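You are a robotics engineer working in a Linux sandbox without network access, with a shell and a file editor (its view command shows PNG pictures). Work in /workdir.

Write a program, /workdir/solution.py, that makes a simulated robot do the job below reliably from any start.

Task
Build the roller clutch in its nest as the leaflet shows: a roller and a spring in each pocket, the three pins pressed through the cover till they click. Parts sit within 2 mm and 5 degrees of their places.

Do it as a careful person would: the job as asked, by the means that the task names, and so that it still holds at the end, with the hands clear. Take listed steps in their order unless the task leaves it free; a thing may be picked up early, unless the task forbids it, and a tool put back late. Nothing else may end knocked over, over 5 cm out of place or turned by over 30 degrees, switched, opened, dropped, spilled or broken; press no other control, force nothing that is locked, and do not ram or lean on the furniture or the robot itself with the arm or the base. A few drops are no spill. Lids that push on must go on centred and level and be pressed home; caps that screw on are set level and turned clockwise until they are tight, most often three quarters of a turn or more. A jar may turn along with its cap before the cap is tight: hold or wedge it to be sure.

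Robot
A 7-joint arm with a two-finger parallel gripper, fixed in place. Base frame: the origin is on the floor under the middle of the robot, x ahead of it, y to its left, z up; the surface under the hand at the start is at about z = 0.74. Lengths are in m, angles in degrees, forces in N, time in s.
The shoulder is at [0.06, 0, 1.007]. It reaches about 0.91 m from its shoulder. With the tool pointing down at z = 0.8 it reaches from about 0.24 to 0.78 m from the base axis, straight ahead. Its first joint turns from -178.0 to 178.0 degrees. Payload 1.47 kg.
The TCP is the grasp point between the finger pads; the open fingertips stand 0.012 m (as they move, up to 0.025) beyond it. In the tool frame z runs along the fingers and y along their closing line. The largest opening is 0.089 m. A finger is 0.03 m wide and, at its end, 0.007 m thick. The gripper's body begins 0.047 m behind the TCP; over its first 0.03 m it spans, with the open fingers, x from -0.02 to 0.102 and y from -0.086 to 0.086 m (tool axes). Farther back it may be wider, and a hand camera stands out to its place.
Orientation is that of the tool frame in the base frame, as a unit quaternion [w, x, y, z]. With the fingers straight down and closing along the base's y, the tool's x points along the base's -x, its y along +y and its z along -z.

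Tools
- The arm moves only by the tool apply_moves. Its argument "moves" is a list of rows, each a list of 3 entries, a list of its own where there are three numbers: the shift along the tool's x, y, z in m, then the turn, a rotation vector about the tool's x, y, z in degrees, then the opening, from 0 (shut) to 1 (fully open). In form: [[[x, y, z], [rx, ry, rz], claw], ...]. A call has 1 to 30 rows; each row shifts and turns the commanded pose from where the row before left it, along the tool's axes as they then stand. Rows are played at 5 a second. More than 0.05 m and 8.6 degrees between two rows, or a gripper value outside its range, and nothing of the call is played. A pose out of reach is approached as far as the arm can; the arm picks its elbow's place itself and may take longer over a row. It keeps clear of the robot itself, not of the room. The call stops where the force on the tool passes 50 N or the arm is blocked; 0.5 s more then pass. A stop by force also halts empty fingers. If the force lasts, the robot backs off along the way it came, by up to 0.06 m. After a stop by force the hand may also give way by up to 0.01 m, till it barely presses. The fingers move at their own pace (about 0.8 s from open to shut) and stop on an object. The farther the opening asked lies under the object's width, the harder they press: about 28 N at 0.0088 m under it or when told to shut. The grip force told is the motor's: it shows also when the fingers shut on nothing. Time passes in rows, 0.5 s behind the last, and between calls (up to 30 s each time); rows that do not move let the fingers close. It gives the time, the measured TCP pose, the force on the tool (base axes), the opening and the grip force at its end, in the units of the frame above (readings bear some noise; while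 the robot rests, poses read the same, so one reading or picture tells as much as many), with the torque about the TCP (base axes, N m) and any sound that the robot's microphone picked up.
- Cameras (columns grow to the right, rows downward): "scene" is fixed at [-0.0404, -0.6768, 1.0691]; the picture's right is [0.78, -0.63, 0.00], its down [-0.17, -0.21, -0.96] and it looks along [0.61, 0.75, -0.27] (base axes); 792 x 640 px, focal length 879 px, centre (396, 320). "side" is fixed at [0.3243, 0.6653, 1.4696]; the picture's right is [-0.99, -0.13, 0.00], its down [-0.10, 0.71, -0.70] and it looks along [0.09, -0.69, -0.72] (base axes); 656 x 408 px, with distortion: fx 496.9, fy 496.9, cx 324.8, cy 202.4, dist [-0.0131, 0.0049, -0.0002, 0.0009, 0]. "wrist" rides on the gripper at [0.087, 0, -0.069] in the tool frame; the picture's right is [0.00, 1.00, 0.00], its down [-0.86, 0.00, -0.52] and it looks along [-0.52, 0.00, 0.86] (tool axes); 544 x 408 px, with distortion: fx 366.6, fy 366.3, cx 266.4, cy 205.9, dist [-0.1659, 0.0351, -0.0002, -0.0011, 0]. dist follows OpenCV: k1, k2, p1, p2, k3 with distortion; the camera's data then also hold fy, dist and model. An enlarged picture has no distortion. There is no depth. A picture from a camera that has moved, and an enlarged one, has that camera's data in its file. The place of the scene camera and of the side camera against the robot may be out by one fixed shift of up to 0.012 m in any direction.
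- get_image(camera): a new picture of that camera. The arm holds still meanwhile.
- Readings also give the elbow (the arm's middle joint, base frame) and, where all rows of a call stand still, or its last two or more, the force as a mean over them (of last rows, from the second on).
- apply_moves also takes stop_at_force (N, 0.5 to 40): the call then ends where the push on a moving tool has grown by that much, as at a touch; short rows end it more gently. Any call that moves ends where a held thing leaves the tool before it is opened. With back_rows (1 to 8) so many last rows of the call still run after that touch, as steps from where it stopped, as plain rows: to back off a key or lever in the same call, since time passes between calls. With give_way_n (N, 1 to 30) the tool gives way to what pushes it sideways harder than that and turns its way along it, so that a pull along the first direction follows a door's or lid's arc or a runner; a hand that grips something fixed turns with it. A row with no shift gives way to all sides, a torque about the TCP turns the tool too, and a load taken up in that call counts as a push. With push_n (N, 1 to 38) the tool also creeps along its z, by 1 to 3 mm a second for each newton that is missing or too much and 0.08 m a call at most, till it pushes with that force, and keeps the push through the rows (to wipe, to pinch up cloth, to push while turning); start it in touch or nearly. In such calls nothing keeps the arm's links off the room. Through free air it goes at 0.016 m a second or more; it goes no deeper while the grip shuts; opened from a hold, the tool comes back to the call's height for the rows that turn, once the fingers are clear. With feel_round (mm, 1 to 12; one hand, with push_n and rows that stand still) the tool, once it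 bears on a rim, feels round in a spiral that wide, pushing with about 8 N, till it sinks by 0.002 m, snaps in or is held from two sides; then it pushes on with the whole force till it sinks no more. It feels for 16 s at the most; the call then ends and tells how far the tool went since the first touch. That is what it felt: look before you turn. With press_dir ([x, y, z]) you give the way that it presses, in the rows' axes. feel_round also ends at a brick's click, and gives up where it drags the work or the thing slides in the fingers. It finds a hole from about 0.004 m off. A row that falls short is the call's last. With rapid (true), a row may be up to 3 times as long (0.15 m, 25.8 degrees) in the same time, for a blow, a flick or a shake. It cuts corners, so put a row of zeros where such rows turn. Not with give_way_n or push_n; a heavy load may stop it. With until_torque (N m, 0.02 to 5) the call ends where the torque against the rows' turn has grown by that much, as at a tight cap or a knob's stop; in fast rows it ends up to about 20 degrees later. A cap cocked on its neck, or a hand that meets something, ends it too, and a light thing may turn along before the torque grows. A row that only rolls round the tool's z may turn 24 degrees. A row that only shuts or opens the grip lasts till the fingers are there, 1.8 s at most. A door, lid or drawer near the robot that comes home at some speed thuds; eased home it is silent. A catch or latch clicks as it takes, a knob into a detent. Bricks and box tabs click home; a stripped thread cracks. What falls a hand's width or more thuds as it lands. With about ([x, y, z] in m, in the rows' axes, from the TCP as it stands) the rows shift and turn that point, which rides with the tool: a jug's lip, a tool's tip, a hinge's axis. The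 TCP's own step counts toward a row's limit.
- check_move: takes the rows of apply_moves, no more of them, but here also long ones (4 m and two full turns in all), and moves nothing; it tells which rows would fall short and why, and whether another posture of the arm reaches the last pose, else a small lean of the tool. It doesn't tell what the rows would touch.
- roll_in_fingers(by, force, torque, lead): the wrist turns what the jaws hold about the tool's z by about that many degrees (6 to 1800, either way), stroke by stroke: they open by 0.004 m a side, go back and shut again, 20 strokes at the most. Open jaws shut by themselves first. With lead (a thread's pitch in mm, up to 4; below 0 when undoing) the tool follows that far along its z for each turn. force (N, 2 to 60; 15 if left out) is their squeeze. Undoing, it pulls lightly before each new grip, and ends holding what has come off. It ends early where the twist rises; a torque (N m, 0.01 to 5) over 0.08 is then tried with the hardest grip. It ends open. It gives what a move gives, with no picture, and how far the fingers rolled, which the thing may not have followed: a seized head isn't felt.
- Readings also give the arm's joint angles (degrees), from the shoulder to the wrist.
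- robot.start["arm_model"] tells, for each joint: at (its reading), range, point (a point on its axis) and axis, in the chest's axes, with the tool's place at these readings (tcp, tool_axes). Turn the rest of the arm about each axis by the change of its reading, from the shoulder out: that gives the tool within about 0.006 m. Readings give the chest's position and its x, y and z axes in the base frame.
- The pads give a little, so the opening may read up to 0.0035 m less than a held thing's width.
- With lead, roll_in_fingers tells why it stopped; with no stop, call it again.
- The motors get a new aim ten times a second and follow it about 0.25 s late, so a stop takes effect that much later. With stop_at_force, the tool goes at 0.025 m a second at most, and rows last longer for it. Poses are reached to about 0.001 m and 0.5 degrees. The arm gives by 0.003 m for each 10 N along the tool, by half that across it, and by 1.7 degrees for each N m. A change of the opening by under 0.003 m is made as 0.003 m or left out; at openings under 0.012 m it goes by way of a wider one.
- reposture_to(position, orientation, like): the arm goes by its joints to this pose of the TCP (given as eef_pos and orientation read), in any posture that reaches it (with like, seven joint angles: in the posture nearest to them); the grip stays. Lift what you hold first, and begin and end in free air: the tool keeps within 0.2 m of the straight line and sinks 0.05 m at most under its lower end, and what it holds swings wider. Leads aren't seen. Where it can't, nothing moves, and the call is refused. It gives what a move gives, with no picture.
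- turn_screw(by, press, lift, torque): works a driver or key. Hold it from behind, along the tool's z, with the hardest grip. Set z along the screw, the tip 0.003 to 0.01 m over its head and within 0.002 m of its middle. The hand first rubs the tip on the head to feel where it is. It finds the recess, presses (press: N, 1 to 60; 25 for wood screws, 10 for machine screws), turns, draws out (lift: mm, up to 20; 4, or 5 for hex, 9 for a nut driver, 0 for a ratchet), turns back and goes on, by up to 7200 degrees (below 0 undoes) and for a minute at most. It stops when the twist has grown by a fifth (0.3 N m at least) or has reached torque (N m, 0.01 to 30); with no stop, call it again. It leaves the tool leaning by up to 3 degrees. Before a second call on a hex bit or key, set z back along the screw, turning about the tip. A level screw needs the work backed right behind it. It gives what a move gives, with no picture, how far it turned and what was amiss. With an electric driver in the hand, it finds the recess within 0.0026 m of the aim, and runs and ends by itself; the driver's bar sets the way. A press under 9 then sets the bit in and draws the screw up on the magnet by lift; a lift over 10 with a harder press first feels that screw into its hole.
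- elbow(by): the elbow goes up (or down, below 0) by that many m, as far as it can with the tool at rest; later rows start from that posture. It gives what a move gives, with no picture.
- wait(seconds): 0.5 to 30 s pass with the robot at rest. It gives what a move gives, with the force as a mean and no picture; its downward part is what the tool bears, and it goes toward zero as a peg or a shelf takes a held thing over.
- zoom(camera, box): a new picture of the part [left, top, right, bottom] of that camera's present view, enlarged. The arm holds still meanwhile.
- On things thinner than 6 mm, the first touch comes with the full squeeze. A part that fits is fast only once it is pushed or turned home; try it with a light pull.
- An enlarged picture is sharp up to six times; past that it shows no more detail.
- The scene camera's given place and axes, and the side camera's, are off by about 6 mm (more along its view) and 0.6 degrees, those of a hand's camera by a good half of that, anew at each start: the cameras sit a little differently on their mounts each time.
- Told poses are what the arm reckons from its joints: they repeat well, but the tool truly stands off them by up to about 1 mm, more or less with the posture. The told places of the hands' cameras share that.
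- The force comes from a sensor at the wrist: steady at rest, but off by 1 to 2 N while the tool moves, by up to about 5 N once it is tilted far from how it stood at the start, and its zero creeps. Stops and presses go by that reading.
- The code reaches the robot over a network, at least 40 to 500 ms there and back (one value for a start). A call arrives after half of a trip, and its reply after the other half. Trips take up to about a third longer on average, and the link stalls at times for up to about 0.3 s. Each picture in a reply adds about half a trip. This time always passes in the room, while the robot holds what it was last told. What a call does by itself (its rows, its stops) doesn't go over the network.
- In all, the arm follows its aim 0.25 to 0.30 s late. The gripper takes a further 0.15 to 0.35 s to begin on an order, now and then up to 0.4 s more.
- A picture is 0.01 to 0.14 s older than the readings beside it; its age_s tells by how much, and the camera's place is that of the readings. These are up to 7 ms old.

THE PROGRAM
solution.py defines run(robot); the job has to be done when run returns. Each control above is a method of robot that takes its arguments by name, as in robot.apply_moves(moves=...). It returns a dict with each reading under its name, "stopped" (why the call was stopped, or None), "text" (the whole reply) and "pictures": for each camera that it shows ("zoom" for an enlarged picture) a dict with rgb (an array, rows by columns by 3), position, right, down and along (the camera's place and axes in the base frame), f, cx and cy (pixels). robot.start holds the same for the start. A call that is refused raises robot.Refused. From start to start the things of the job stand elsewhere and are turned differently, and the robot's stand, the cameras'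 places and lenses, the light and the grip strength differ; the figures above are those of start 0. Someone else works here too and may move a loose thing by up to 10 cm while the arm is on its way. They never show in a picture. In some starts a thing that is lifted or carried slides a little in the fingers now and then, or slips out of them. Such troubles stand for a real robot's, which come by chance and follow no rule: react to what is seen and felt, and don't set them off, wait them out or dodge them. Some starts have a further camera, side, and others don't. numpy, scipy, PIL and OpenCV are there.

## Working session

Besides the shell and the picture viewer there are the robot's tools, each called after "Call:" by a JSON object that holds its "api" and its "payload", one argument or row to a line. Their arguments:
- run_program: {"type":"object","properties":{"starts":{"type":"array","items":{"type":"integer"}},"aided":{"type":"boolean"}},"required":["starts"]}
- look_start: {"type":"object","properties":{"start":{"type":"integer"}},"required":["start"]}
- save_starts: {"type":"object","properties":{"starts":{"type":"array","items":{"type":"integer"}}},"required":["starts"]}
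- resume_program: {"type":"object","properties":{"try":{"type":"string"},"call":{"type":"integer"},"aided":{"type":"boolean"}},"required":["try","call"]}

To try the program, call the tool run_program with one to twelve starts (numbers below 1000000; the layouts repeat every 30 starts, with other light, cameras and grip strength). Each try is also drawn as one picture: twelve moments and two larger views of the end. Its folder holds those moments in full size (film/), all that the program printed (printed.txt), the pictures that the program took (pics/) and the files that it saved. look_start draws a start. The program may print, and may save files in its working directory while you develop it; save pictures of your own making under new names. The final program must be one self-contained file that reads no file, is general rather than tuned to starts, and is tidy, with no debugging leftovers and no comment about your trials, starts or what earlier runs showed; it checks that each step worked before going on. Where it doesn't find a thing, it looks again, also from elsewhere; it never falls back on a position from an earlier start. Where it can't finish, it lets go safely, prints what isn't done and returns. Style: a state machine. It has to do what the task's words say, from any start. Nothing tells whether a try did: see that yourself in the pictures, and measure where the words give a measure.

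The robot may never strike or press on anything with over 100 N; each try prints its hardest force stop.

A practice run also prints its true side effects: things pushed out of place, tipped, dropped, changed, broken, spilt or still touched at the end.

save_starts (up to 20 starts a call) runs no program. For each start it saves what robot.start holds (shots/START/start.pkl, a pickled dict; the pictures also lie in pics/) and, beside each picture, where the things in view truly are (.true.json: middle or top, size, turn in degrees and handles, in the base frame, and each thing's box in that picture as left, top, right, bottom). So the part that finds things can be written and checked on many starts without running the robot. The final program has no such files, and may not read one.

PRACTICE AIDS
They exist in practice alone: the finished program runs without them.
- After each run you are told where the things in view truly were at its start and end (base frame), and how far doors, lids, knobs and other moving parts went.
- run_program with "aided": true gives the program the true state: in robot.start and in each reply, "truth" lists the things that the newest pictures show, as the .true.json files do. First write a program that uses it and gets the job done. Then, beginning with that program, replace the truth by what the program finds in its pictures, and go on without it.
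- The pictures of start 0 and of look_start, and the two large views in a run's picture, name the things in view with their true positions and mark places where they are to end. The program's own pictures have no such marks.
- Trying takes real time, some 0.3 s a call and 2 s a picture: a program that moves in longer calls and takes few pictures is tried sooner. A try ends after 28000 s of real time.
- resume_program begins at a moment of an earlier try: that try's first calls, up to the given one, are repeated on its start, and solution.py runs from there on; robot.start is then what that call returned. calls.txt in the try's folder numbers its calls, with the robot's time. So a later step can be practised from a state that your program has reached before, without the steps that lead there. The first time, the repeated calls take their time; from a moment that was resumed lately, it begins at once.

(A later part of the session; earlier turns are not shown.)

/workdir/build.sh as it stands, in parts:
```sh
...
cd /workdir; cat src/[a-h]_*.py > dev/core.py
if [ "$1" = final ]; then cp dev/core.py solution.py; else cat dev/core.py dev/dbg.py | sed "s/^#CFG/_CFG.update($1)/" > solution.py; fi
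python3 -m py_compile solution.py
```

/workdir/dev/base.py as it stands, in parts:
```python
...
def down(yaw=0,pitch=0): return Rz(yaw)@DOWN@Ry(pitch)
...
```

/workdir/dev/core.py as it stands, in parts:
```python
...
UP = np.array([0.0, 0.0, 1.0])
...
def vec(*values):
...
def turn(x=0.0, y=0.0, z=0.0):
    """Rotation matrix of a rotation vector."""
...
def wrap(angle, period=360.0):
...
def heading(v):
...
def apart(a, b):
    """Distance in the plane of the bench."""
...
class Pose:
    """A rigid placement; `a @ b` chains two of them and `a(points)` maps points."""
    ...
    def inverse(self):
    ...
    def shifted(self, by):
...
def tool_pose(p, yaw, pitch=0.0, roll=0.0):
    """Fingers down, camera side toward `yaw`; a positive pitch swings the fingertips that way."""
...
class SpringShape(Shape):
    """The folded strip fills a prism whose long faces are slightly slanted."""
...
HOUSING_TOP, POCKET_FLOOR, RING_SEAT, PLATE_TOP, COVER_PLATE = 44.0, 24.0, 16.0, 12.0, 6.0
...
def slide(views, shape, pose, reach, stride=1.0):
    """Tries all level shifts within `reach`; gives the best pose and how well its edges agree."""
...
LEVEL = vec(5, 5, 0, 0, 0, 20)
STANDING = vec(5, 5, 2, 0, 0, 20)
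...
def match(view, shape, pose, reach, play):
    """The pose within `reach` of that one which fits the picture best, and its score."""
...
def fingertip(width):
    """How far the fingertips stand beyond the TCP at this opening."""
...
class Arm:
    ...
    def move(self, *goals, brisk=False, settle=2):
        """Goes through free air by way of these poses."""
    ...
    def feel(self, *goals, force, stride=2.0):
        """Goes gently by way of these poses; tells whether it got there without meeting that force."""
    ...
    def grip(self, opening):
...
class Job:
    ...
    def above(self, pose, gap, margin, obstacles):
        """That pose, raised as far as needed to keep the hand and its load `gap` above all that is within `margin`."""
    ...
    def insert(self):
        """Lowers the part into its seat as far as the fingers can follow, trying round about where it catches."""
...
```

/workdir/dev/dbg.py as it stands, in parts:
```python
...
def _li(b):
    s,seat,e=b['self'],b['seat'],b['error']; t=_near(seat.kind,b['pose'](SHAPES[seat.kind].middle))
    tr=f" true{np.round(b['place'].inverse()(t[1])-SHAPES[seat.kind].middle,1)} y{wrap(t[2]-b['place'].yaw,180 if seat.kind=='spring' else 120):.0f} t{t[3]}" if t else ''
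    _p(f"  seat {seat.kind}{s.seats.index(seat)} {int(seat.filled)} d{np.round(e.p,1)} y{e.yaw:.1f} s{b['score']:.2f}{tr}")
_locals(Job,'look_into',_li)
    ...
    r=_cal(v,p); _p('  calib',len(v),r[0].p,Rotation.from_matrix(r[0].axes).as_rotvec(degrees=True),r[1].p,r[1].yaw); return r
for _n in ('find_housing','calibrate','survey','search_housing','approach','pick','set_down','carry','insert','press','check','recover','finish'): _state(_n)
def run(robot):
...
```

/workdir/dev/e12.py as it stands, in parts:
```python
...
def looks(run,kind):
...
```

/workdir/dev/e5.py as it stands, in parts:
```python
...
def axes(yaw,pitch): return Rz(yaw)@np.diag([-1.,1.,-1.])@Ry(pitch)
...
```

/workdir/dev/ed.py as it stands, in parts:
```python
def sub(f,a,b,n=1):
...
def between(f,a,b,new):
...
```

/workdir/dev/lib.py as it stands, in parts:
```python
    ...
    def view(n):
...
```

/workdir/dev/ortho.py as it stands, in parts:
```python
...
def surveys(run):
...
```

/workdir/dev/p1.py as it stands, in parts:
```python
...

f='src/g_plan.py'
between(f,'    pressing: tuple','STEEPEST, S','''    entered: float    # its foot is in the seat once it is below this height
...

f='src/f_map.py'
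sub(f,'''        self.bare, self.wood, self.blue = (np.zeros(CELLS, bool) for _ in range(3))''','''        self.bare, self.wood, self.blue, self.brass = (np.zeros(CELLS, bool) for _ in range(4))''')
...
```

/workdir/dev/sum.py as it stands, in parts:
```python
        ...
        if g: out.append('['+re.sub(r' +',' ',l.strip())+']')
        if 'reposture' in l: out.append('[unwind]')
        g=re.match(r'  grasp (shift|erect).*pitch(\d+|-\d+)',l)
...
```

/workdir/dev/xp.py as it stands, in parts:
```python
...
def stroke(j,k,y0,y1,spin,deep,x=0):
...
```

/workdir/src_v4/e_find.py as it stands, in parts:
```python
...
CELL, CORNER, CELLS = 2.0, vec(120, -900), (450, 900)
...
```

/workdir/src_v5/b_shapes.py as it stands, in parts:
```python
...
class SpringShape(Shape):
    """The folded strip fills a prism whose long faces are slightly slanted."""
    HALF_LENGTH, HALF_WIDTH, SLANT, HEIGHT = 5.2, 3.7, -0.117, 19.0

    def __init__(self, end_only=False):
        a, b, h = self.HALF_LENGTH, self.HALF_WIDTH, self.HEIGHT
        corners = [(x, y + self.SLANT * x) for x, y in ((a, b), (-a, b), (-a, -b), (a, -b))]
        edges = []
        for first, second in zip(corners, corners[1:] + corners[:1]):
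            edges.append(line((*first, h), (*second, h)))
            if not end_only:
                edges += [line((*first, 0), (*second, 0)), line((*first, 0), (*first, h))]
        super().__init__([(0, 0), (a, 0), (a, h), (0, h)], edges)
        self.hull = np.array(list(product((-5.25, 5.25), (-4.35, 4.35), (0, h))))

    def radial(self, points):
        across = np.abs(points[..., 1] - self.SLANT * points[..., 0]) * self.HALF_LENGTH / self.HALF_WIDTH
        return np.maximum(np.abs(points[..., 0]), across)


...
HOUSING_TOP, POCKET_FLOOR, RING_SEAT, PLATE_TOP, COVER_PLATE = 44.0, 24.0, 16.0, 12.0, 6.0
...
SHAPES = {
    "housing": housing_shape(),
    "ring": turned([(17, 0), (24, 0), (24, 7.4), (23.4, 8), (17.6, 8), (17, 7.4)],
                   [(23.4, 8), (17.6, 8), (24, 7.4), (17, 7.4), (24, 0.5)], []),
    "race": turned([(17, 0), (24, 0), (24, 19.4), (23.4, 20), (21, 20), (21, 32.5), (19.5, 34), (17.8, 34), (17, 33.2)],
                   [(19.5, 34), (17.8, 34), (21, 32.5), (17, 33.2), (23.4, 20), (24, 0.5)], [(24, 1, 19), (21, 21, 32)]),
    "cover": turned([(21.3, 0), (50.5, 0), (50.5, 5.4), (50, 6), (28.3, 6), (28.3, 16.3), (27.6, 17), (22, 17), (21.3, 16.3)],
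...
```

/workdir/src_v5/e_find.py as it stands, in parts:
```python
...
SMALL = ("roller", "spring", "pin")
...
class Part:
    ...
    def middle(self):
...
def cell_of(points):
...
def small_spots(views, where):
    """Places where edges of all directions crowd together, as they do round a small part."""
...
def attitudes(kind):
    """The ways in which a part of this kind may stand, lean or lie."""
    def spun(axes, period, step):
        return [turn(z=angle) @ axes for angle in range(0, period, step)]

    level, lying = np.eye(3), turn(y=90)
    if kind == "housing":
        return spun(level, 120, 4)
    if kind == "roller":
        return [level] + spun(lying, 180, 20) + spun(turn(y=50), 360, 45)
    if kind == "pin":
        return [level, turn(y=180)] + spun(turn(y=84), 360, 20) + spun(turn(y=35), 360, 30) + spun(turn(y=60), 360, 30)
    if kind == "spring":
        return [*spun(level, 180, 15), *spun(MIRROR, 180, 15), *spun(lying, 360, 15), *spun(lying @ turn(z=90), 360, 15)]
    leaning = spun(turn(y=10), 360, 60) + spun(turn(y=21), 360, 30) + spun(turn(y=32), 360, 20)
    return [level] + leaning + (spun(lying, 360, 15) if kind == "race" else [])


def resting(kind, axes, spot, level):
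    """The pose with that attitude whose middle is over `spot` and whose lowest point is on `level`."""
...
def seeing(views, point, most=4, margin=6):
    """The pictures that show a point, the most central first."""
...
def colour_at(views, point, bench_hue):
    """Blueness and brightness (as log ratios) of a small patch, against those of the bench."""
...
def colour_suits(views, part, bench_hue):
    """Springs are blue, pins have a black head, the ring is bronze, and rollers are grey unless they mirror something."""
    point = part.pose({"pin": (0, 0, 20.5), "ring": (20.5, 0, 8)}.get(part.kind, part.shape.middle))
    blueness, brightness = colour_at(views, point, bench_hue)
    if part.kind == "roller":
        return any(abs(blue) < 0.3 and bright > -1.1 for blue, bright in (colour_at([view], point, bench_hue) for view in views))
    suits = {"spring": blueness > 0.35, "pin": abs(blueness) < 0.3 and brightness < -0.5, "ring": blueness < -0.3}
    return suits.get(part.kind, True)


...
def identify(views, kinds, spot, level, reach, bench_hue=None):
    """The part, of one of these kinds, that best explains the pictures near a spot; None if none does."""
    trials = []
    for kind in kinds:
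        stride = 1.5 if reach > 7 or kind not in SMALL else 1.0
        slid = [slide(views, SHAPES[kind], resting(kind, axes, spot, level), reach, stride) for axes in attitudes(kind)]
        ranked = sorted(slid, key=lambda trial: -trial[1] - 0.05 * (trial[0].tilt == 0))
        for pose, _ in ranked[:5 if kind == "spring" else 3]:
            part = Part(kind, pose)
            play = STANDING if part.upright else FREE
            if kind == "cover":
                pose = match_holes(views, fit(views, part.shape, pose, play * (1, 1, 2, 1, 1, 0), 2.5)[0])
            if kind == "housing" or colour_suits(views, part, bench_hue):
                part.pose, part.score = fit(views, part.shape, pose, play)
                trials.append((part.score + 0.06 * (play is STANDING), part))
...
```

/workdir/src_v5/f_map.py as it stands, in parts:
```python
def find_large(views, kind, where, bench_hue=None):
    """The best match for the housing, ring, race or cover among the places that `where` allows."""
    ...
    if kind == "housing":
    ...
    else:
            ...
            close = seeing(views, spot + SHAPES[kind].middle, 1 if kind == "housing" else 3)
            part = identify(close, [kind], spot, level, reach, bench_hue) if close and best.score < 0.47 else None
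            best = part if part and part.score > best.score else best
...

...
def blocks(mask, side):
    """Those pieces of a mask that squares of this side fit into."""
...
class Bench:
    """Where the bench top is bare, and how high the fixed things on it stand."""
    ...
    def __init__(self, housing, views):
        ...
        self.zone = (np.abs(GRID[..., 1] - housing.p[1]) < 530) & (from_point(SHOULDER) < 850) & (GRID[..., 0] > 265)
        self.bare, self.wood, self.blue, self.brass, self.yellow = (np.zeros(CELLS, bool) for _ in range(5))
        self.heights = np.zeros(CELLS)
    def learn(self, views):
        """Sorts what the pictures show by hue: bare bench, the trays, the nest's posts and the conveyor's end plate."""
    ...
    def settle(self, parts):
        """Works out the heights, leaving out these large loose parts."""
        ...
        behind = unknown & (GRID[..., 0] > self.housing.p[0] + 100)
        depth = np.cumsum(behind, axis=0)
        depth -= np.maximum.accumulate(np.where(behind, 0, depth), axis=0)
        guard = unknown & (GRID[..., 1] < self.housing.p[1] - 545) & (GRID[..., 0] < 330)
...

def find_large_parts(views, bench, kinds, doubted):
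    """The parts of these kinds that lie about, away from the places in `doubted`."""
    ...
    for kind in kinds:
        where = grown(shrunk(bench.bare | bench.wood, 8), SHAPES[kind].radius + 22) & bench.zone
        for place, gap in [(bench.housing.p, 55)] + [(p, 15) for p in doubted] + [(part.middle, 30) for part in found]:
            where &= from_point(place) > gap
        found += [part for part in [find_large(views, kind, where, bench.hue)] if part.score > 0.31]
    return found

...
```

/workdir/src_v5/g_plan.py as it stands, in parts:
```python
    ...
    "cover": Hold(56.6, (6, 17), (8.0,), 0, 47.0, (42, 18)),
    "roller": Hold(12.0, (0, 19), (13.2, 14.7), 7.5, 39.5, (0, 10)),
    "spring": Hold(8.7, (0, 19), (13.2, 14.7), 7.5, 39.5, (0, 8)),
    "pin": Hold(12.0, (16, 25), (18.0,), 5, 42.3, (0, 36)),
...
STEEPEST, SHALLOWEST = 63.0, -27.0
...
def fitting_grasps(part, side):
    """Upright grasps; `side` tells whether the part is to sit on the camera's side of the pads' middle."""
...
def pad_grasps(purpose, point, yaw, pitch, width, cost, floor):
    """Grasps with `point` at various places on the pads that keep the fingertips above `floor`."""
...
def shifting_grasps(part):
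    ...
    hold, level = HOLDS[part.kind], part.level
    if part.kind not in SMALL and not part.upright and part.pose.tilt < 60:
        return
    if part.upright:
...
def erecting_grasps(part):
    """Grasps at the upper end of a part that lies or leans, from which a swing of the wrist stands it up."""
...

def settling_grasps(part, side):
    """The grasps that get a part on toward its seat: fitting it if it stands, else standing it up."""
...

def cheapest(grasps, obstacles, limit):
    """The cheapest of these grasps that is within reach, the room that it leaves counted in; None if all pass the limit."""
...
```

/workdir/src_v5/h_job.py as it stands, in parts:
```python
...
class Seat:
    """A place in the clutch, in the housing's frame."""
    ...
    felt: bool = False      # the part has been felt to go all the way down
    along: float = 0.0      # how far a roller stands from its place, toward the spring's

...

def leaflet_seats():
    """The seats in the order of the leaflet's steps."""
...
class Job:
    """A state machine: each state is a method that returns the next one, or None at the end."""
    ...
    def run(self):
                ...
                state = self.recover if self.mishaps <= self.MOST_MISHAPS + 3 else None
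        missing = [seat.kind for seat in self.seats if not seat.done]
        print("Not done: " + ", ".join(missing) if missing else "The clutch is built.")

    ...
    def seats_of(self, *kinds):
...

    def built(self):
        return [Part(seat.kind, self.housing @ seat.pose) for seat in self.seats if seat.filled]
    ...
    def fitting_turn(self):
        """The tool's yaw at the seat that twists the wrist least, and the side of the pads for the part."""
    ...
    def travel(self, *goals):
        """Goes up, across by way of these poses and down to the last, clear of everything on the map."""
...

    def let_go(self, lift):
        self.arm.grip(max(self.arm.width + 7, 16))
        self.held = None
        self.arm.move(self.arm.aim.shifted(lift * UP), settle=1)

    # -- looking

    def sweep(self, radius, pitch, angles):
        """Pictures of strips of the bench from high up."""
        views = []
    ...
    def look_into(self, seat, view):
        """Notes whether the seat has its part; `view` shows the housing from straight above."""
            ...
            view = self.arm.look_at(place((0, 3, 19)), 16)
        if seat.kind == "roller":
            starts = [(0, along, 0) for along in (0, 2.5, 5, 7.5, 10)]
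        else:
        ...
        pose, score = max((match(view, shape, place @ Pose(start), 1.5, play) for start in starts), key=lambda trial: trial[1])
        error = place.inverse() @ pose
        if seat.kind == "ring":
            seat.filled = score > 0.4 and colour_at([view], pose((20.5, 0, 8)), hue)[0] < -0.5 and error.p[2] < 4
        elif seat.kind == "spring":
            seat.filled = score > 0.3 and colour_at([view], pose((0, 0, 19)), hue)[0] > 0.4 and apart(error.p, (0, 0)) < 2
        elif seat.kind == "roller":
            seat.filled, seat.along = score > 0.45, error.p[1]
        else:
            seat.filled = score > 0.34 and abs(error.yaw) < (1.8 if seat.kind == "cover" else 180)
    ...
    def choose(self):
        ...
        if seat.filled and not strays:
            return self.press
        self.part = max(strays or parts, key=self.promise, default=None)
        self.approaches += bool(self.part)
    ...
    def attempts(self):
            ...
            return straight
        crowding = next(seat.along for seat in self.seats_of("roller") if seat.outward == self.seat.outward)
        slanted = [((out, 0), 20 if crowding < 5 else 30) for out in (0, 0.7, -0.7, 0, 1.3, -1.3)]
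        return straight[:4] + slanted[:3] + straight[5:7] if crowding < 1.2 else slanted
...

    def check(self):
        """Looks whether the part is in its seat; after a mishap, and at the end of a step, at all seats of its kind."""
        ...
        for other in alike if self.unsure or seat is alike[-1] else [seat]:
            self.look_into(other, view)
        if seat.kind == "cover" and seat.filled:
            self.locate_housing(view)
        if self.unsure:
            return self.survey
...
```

```bash
cd /workdir && cat > dev/e14.py <<'E'
from e12 import *
def mk(a,b,s,n):
    c=[(x,y+s*x) for x,y in((a,b),(-a,b),(-a,-b),(a,-b))]; E=[]
    for p,q in zip(c,c[1:]+c[:1]):
        p,q=vec(*p,19),vec(*q,19); t=np.linspace(.1,.9,n)[:,None]; E.append(np.c_[p+t*(q-p),np.tile((q-p)/np.linalg.norm(q-p),(n,1))])
    sh=SpringShape(True); sh.edges=np.vstack(E); return sh
V={(a,b,n):mk(a,b,-.113,n) for a,b in((5.2,3.7),(5.33,3.8),(5.42,3.9)) for n in(7,20)}; R={k:[] for k in V}
for d in sorted(glob.glob('/workdir/runs/018*')):
    for v,place,y,t,_ in looks(d.split('/')[-1],'spring'):
        for k,sh in V.items():
            a=match(v,sh,place,1.5,LEVEL); b=max([a]+[match(v,sh,place@Pose(axes=turn(z=s)),1.5,LEVEL) for s in(-6,6)],key=lambda t:t[1])
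            R[k].append((y,wrap(a[0].yaw-place.yaw),wrap(b[0].yaw-place.yaw),b[1]))
for k,r in R.items():
    r=np.array(r); e=r[:,1:3]-r[:,:1]; print(k,'mean',e.mean(0),'sd',e.std(0),'max',np.abs(e).max(0),'score',r[:,3].min().round(2),r[:,3].mean().round(2))
E
python3 dev/e14.py
```

```text
(5.2, 3.7, 7) mean [-0.58 -1.43] sd [1.12 1.03] max [3.23 4.11] score 0.18 0.47
(5.2, 3.7, 20) mean [-0.07 -0.68] sd [1.07 1.23] max [3.79 4.14] score 0.22 0.56
(5.33, 3.8, 7) mean [-0.11 -0.12] sd [0.5  0.49] max [3.53 3.53] score 0.13 0.69
(5.33, 3.8, 20) mean [-0.05 -0.05] sd [0.56 0.56] max [4.63 4.63] score 0.15 0.83
(5.42, 3.9, 7) mean [-0.25 -0.2 ] sd [0.53 0.58] max [2.01 2.38] score 0.16 0.69
(5.42, 3.9, 20) mean [-0.17 -0.13] sd [0.54 0.54] max [2.23 2.06] score 0.19 0.83
```

```bash
cd /workdir && python3 - <<'E'
import sys; sys.path.insert(0,'dev')
from ed import *
sub('src/b_shapes.py','= 5.2, 3.7, -0.117, 19.0','= 5.36, 3.84, -0.113, 19.0')
sub('src/b_shapes.py','''[(23.4, 8), (17.6, 8), (24, 7.4), (17, 7.4), (24, 0.5)], []),''','''[(23.4, 8), (17.6, 8), (24, 7.4), (17, 7.4), (24, 0.5)], []),''')
sub('src/b_shapes.py','''                   [(19.5, 34), (17.8, 34), (21, 32.5), (17, 33.2), (23.4, 20), (24, 0.5)], [(24, 1, 19), (21, 21, 32)]),''',
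'''                   [(19.5, 34), (17.8, 34), (21, 32.5), (17, 33.2), (23.4, 20), (24, 0.5), (23.3, 0), (17.8, 0)],
                   [(24, 1, 19), (21, 21, 32)]),''')
# attitudes
sub('src/e_find.py','''    return [level] + leaning + (spun(lying, 360, 15) if kind == "race" else [])''',
'''    return [level] + leaning + {"race": [turn(y=180)] + spun(lying, 360, 15), "ring": spun(lying, 180, 15)}.get(kind, [])''')
# large parts that lie on their side
sub('src/f_map.py','''def find_large_parts(views, bench, kinds, doubted):''','''def find_on_its_side(views, bench, kind, where):
    """The best match for a ring or race that has rolled away and shows no circle from above."""
    shape, trials, spots = SHAPES[kind], [], []
    for spot in small_spots(views, where & (bench.heights <= PLATE_TOP)):
        spots += [spot] * all(apart(spot, other) > 18 for other in spots)
    for spot, angle in product(spots, range(0, 360, 20)):
        close = seeing(views, spot + shape.radius * UP, 2)
        trials.append(slide(close, shape, resting(kind, turn(z=angle) @ turn(y=90), spot, 0), 27, 3))
    spots = []
    for pose, _ in sorted(trials, key=lambda trial: -trial[1]):
        spots += [pose(shape.middle)] * all(apart(pose(shape.middle), other) > 15 for other in spots)
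    found = [identify(seeing(views, spot, 3), [kind], spot, 0, 4.5, bench.hue) for spot in spots[:6] if where[cell_of(spot)]]
    return max(filter(None, found), key=lambda part: part.score, default=Part(kind, Pose()))


def find_large_parts(views, bench, kinds, doubted):''')
sub('src/f_map.py','''SHAPES[kind].radius + 22) & bench.zone
''','''SHAPES[kind].radius + 22) & bench.zone & ~bench.leaflet
''')
sub('src/f_map.py','''        found += [part for part in [find_large(views, kind, where, bench.hue)] if part.score > 0.31]
''','''        part = find_large(views, kind, where, bench.hue)
        if part.score < 0.42 and kind != "cover":
            part = max(part, find_on_its_side(views, bench, kind, where), key=lambda part: part.score)
        found += [part] * int(part.score > 0.31)
''')
sub('src/f_map.py','''self.bare, self.wood, self.blue, self.brass, self.yellow = (np.zeros(CELLS, bool) for _ in range(5))''',
'''self.bare, self.wood, self.blue, self.brass, self.yellow, self.leaflet = (np.zeros(CELLS, bool) for _ in range(6))''')
sub('src/f_map.py','''        depth = np.cumsum(behind, axis=0)
''','''        self.leaflet = blocks(behind, 110)
        depth = np.cumsum(behind, axis=0)
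''')
E
./build.sh; cat > dev/e15.py <<'E'
import sys,time; sys.path.insert(0,'/workdir/dev')
from ortho import *
d=lambda p:f'{p.kind[:2]}({p.middle[0]:.0f},{p.middle[1]:.0f},{p.middle[2]:.0f})t{p.pose.tilt:.0f}h{heading(p.pose.axes[:,2]):.0f}:{p.score*100:.0f}'
run=sys.argv[1]; T,H,view,S=surveys(run)
V=[view(n) for n in S[0]]; b=Bench(H,V); b.learn(V); L=find_large_parts(V,b,['cover','race','ring'],[]); b.settle(L); print(*map(d,L))
for k in sys.argv[3:]:
    V=[view(n) for n in S[int(k)]]; b.learn(V); t0=time.time()
    L=find_large_parts(V,b,sys.argv[2].split(','),[]); b.settle(L); print(k,f'{time.time()-t0:.0f}s',*map(d,L))
E
python3 dev/e15.py 018_start1 cover,race,ring 1 2 3 4
```

```text
co(400,108,9)t0h0:62 ra(458,-7,18)t0h0:59 ri(682,294,5)t0h0:66
1 13s co(399,107,9)t0h0:64 ra(591,-153,24)t90h-167:56
2 13s co(400,108,9)t0h0:58 ra(591,-153,24)t90h-167:58
3 33s co(399,107,9)t0h0:65 ra(591,-154,24)t90h-167:59
numpy/_core/fromnumeric.py:3860: RuntimeWarning: Mean of empty slice.
  return _methods._mean(a, axis=axis, dtype=dtype,
numpy/_core/_methods.py:144: RuntimeWarning: invalid value encountered in scalar divide
  ret = ret.dtype.type(ret / rcount)
Traceback (most recent call last):
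  File "/workdir/dev/e15.py", line 8, in <module>
    L=find_large_parts(V,b,sys.argv[2].split(','),[]); b.settle(L); print(k,f'{time.time()-t0:.0f}s',*map(d,L))
  File "/workdir/dev/core.py", line 930, in find_large_parts
    part = max(part, find_on_its_side(views, bench, kind, where), key=lambda part: part.score)
                     ~~~~~~~~~~~~~~~~^^^^^^^^^^^^^^^^^^^^^^^^^^^
  File "/workdir/dev/core.py", line 917, in find_on_its_side
    found = [identify(seeing(views, spot, 3), [kind], spot, 0, 4.5, bench.hue) for spot in spots[:6] if where[cell_of(spot)]]
             ~~~~~~~~^^^^^^^^^^^^^^^^^^^^^^^^^^^^^^^^^^^^^^^^^^^^^^^^^^^^^^^^^
  File "/workdir/dev/core.py", line 748, in identify
    if kind == "housing" or colour_suits(views, part, bench_hue):
                            ~~~~~~~~~~~~^^^^^^^^^^^^^^^^^^^^^^^^
  File "/workdir/dev/core.py", line 723, in colour_suits
    blueness, brightness = colour_at(views, point, bench_hue)
    ^^^^^^^^^^^^^^^^^^^^
TypeError: cannot unpack non-iterable numpy.float64 object
```

```bash
cd /workdir && python3 - <<'E'
import sys; sys.path.insert(0,'dev')
from ed import *
sub('src/e_find.py','''    trials = []
    for kind in kinds:
        stride =''','''    trials = []
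    for kind in kinds if views else ():
        stride =''')
sub('src/f_map.py',"level, reach, bench_hue) if close and best.score < 0.47 else None","level, reach, bench_hue) if best.score < 0.47 else None")
# planning
sub('src/g_plan.py','''    if part.kind not in SMALL and not part.upright and part.pose.tilt < 60:
        return''','''    if part.kind not in SMALL and not part.upright and abs(part.pose.tilt - 90) > 30:
        return''')
sub('src/g_plan.py','''    if part.kind == "roller":
        poses.append''','''    if part.kind in ("roller", "ring"):
        poses.append''')
between('src/g_plan.py','def settling_grasps','def cheapest','''def toppling_grasps(part):
    """Grasps at the top of a pin or race that stands on its head, from which a swing of the wrist lays it down."""
    point, width = part.pose((0, 0, 3)), {"pin": 6.0, "race": 48.0}[part.kind]
    for yaw, (pitch, then) in product(np.arange(0, 360, 20.0), ((SHALLOWEST, STEEPEST), (STEEPEST, SHALLOWEST))):
        for grasp in pad_grasps("erect", point, yaw, pitch, width, 1.0, part.level + 0.9):
            tool = tool_pose(grasp.p, yaw, then)
            lowest = (tool @ grasp.tool.inverse())(part.corners)[:, 2].min()
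            if tool([(x, 0, fingertip(width)) for x in (-15, 15)])[:, 2].min() > lowest + 1.5:
                yield grasp


def settling_grasps(part, side):
    """The grasps that get a part on toward its seat: fitting it if it stands, else standing it up."""
    if part.kind in ("pin", "race") and part.pose.tilt > 135:
        return toppling_grasps(part)
    return fitting_grasps(part, side) if part.upright else erecting_grasps(part)


''')
# job
J='src/h_job.py'
between(J,'    along: float = 0.0 ','def leaflet_seats','''    along: float = 0.0      # how far a roller's top stands from its place, toward the spring's
    askew: bool = False     # the part leans, or stands turned or aside, in its pocket
    nudges: int = 0

    @property
    def done(self):
        return self.filled and self.felt and (not self.askew or self.nudges > 3)


''')
between(J,'    def let_go','    # -- looking','''    def let_go(self, lift):
        """Eases the grip and then opens it a little, so that the fingers guide the part as it drops."""
        width = self.arm.width
        for opening in (width - 2, width + 1.3, max(width + 7, 16)):
            self.arm.grip(opening)
        self.held = None
        self.arm.move(self.arm.aim.shifted(lift * UP), settle=1)

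''')
between(J,'        if seat.kind == "roller":\n            starts','        error = place.inverse','''        starts = {"roller": [Pose((0, along, 0)) for along in (0, 2.5, 5, 7.5, 10)]
                  + [resting("roller", turn(x=-lean), vec(0, 5.5, 0), 0) for lean in (29, 42)],
                  "spring": [Pose(axes=turn(z=angle)) for angle in (0, -8, 8)],
                  "pin": [Pose(proud * UP) for proud in (0, 5, 10)]}.get(seat.kind, [Pose()])
        shape = SHAPES.get(seat.kind + " end", SHAPES[seat.kind])
        play = LEVEL if seat.kind in ("roller", "spring") else STANDING
        pose, score = max((match(view, shape, place @ start, 1.5, play) for start in starts), key=lambda trial: trial[1])
''')
sub(J,'''            seat.filled = score > 0.3 and colour_at([view], pose((0, 0, 19)), hue)[0] > 0.4 and apart(error.p, (0, 0)) < 2
''','''            seat.filled = score > 0.4 and colour_at([view], pose((0, 0, 19)), hue)[0] > 0.4 and apart(error.p, (0, 0)) < 2.2
            seat.askew = abs(error.yaw) > 2.5 or error.p[1] < -1
''')
sub(J,'''            seat.filled, seat.along = score > 0.45, error.p[1]
''','''            seat.filled, seat.along = score > 0.45, error((0, 0, 19))[1]
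            seat.askew = seat.along > 2.5
''')
sub(J,'''            return self.press
        self.part = max(''','''            return self.nudge if seat.felt else self.press
        self.part = max(''')
sub(J,'''    def check(self):''','''    def stroke(self, lean, outward, top, start, end):
        """Draws the inner edge of the shut fingertips along the pocket, bearing lightly on what is at that height."""
        arm, (yaw, side) = self.arm, self.fitting_turn()
        tool, frame = tool_pose((0, 0, 0), yaw, -side * lean), self.housing @ self.seat.pose

        def edge_at(along, height):
            return tool.shifted(frame((outward, along, height - POCKET_FLOOR)) - tool((15 * side, 0, fingertip(0))))

        arm.grip(0)
        self.travel(edge_at(start, top + 26))
        arm.move(edge_at(start, top + 4))
        arm.feel(edge_at(start, top - 3), force=2, stride=0.5)
        level = top + arm.pose.p[2] - edge_at(start, top).p[2] - 1.1
        arm.move(edge_at(start, level))
        arm.feel(edge_at(end, level), force=5, stride=0.6)
        arm.move(arm.aim.shifted(26 * UP), settle=1)

    def nudge(self):
        """Lays a spring flat against the pocket's end; tips a leaning roller back, or draws it to its place."""
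        seat = self.seat
        seat.nudges += 1
        if seat.kind == "spring":
            self.stroke(20, 0, HOUSING_TOP - 1, -5.5, -2.5)
        elif seat.along > 7.5 and seat.nudges % 2:
            self.stroke(0, -7, HOUSING_TOP, 25, 8)
        else:
            self.stroke(20, 0, HOUSING_TOP - 1, min(seat.along + 1.5, 8), 0.5)
        return self.check

    def check(self):''')
sub(J,'''        missing = [seat.kind for seat in self.seats if not seat.done]
''','''        missing = [seat.kind for seat in self.seats if not seat.done or seat.askew and seat.kind == "spring"]
''')
sub('dev/dbg.py',"'press','check'","'press','nudge','check'")
sub('dev/dbg.py',"""d{np.round(e.p,1)} y{e.yaw:.1f} s""","""d{np.round(e((0,0,19))-19*UP if seat.kind=='roller' else e.p,1)} y{e.yaw if seat.kind!='roller' else e.tilt:.1f} s""")
sub('dev/sum.py',"        if 'reposture' in l:","        if l.startswith('nudge'): out.append(f'[nudge {cur}]')\n        if 'reposture' in l:")
E
./build.sh; cat > dev/e16.py <<'E'
from e12 import *
j=Job.__new__(Job); j.bench=Bench.__new__(Bench); j.bench.hue=vec(0,0)
class A: pass
j.arm=A()
for run in sys.argv[1:]:
  for v,place,y,t,tr in looks(run,'roller'):
    j.arm.look_at=lambda *a:v; j.housing=place; s=Seat('roller',Pose(),0)
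    import sys as S; box={}
    S.setprofile(lambda fr,ev,arg: box.update(fr.f_locals) if ev=='return' and fr.f_code is Job.look_into.__code__ else None); j.look_into(s,v); S.setprofile(None)
    print(f"{s.along:.1f}/t{box['error'].tilt:.0f}/{box['score']:.2f}({t:.0f})",end=' ')
  print()
E
python3 dev/e16.py 018_start17 018_start12; python3 dev/e15.py 018_start1 cover,race,ring 4
```

```text
-0.3/t0/0.71(0) 0.1/t0/0.72(0) -0.7/t0/0.73(0) -0.6/t0/0.60(0) 10.2/t29/0.68(28) -0.3/t0/0.74(0) 0.1/t0/0.76(0) -0.5/t0/0.73(0) -0.7/t0/0.76(0) 10.1/t29/0.68(28) 0.2/t0/0.78(0) 
-0.2/t0/0.81(0) -0.3/t0/0.84(0) 0.1/t0/0.74(0) 1.6/t0/0.79(0) 1.0/t0/0.75(0) -0.2/t0/0.82(0) -0.4/t0/0.83(0) -0.0/t0/0.81(0) 1.6/t0/0.79(0) 1.2/t0/0.85(0) -0.0/t0/0.84(0) -0.1/t0/0.83(180) 
co(400,108,9)t0h0:62 ra(458,-7,18)t0h0:59 ri(682,294,5)t0h0:66
4 14s co(400,107,8)t0h0:63 ra(591,-154,24)t90h-167:57
```

```bash
cd /workdir && python3 - <<'E'
import sys; sys.path.insert(0,'dev')
from ed import *
J='src/h_job.py'
between(J,'    along: float = 0.0 ','def leaflet_seats','''    error: Pose = Pose()    # where the part has been seen, counted from its place
    nudges: int = 0

    @property
    def along(self):
        """How far the top of a roller or spring stands from its place, toward the pocket's wide end."""
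        return self.error((0, 0, 19))[1]

    def askew(self, degrees, mm):
        """Whether a roller or spring stands turned or aside in its pocket by more than that."""
        if self.kind == "spring":
            return abs(self.error.yaw) > degrees or self.along < -mm
        return self.kind == "roller" and self.along > 1.5 + mm

    @property
    def done(self):
        return self.filled and self.felt and (self.nudges > 3 or not self.askew(2.5, 1))


''')
sub(J,'''            seat.askew = abs(error.yaw) > 2.5 or error.p[1] < -1
''','')
sub(J,'''            seat.filled, seat.along = score > 0.45, error((0, 0, 19))[1]
            seat.askew = seat.along > 2.5
''','''            seat.filled = score > 0.45
''')
sub(J,"        error = place.inverse() @ pose\n","        error = seat.error = place.inverse() @ pose\n")
sub(J,'or seat.askew and seat.kind == "spring"]','or seat.askew(5, 2)]')
sub(J,"seat.along > 7.5 and seat.nudges % 2:","seat.error.tilt > 10 or seat.along > 7.5 and seat.nudges == 1:")
sub(J,"def stroke(self, lean, outward, top, start, end):","def stroke(self, lean, outward, top, start, end, pressure):")
sub(J,"- edge_at(start, top).p[2] - 1.1","- edge_at(start, top).p[2] - pressure / 3.3")
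sub(J,"force=5, stride=0.6","force=7, stride=0.6")
sub(J,"-5.5, -2.5)","-5.5, -2.5, 4)"); sub(J,"25, 8)","25, 8, 2)"); sub(J,"8), 0.5)","8), 0.5, 4)")
sub(J,'''        crowding = next(seat.along for seat in self.seats_of("roller") if seat.outward == self.seat.outward)
''','''        crowding = self.roller_beside(self.seat).along
''')
sub(J,'''    def built(self):''','''    def roller_beside(self, spring):
        return next(seat for seat in self.seats_of("roller") if seat.outward == spring.outward)

    def built(self):''')
sub(J,'''            self.look_into(other, view)
''','''            self.look_into(other, view)
            if other.kind == "spring":
                self.look_into(self.roller_beside(other), view)
''')
sub('src/g_plan.py','7.5, 39.5, (0, 10))','7.5, 34.5, (0, 10))')
sub('src/g_plan.py','7.5, 39.5, (0, 8))','7.5, 34.5, (0, 8))')
E
./build.sh; python3 dev/lint.py
```

```text
undefined {'trouble'}
unused {'__call__', '_', '__matmul__'}
attrs? set()
long []
```

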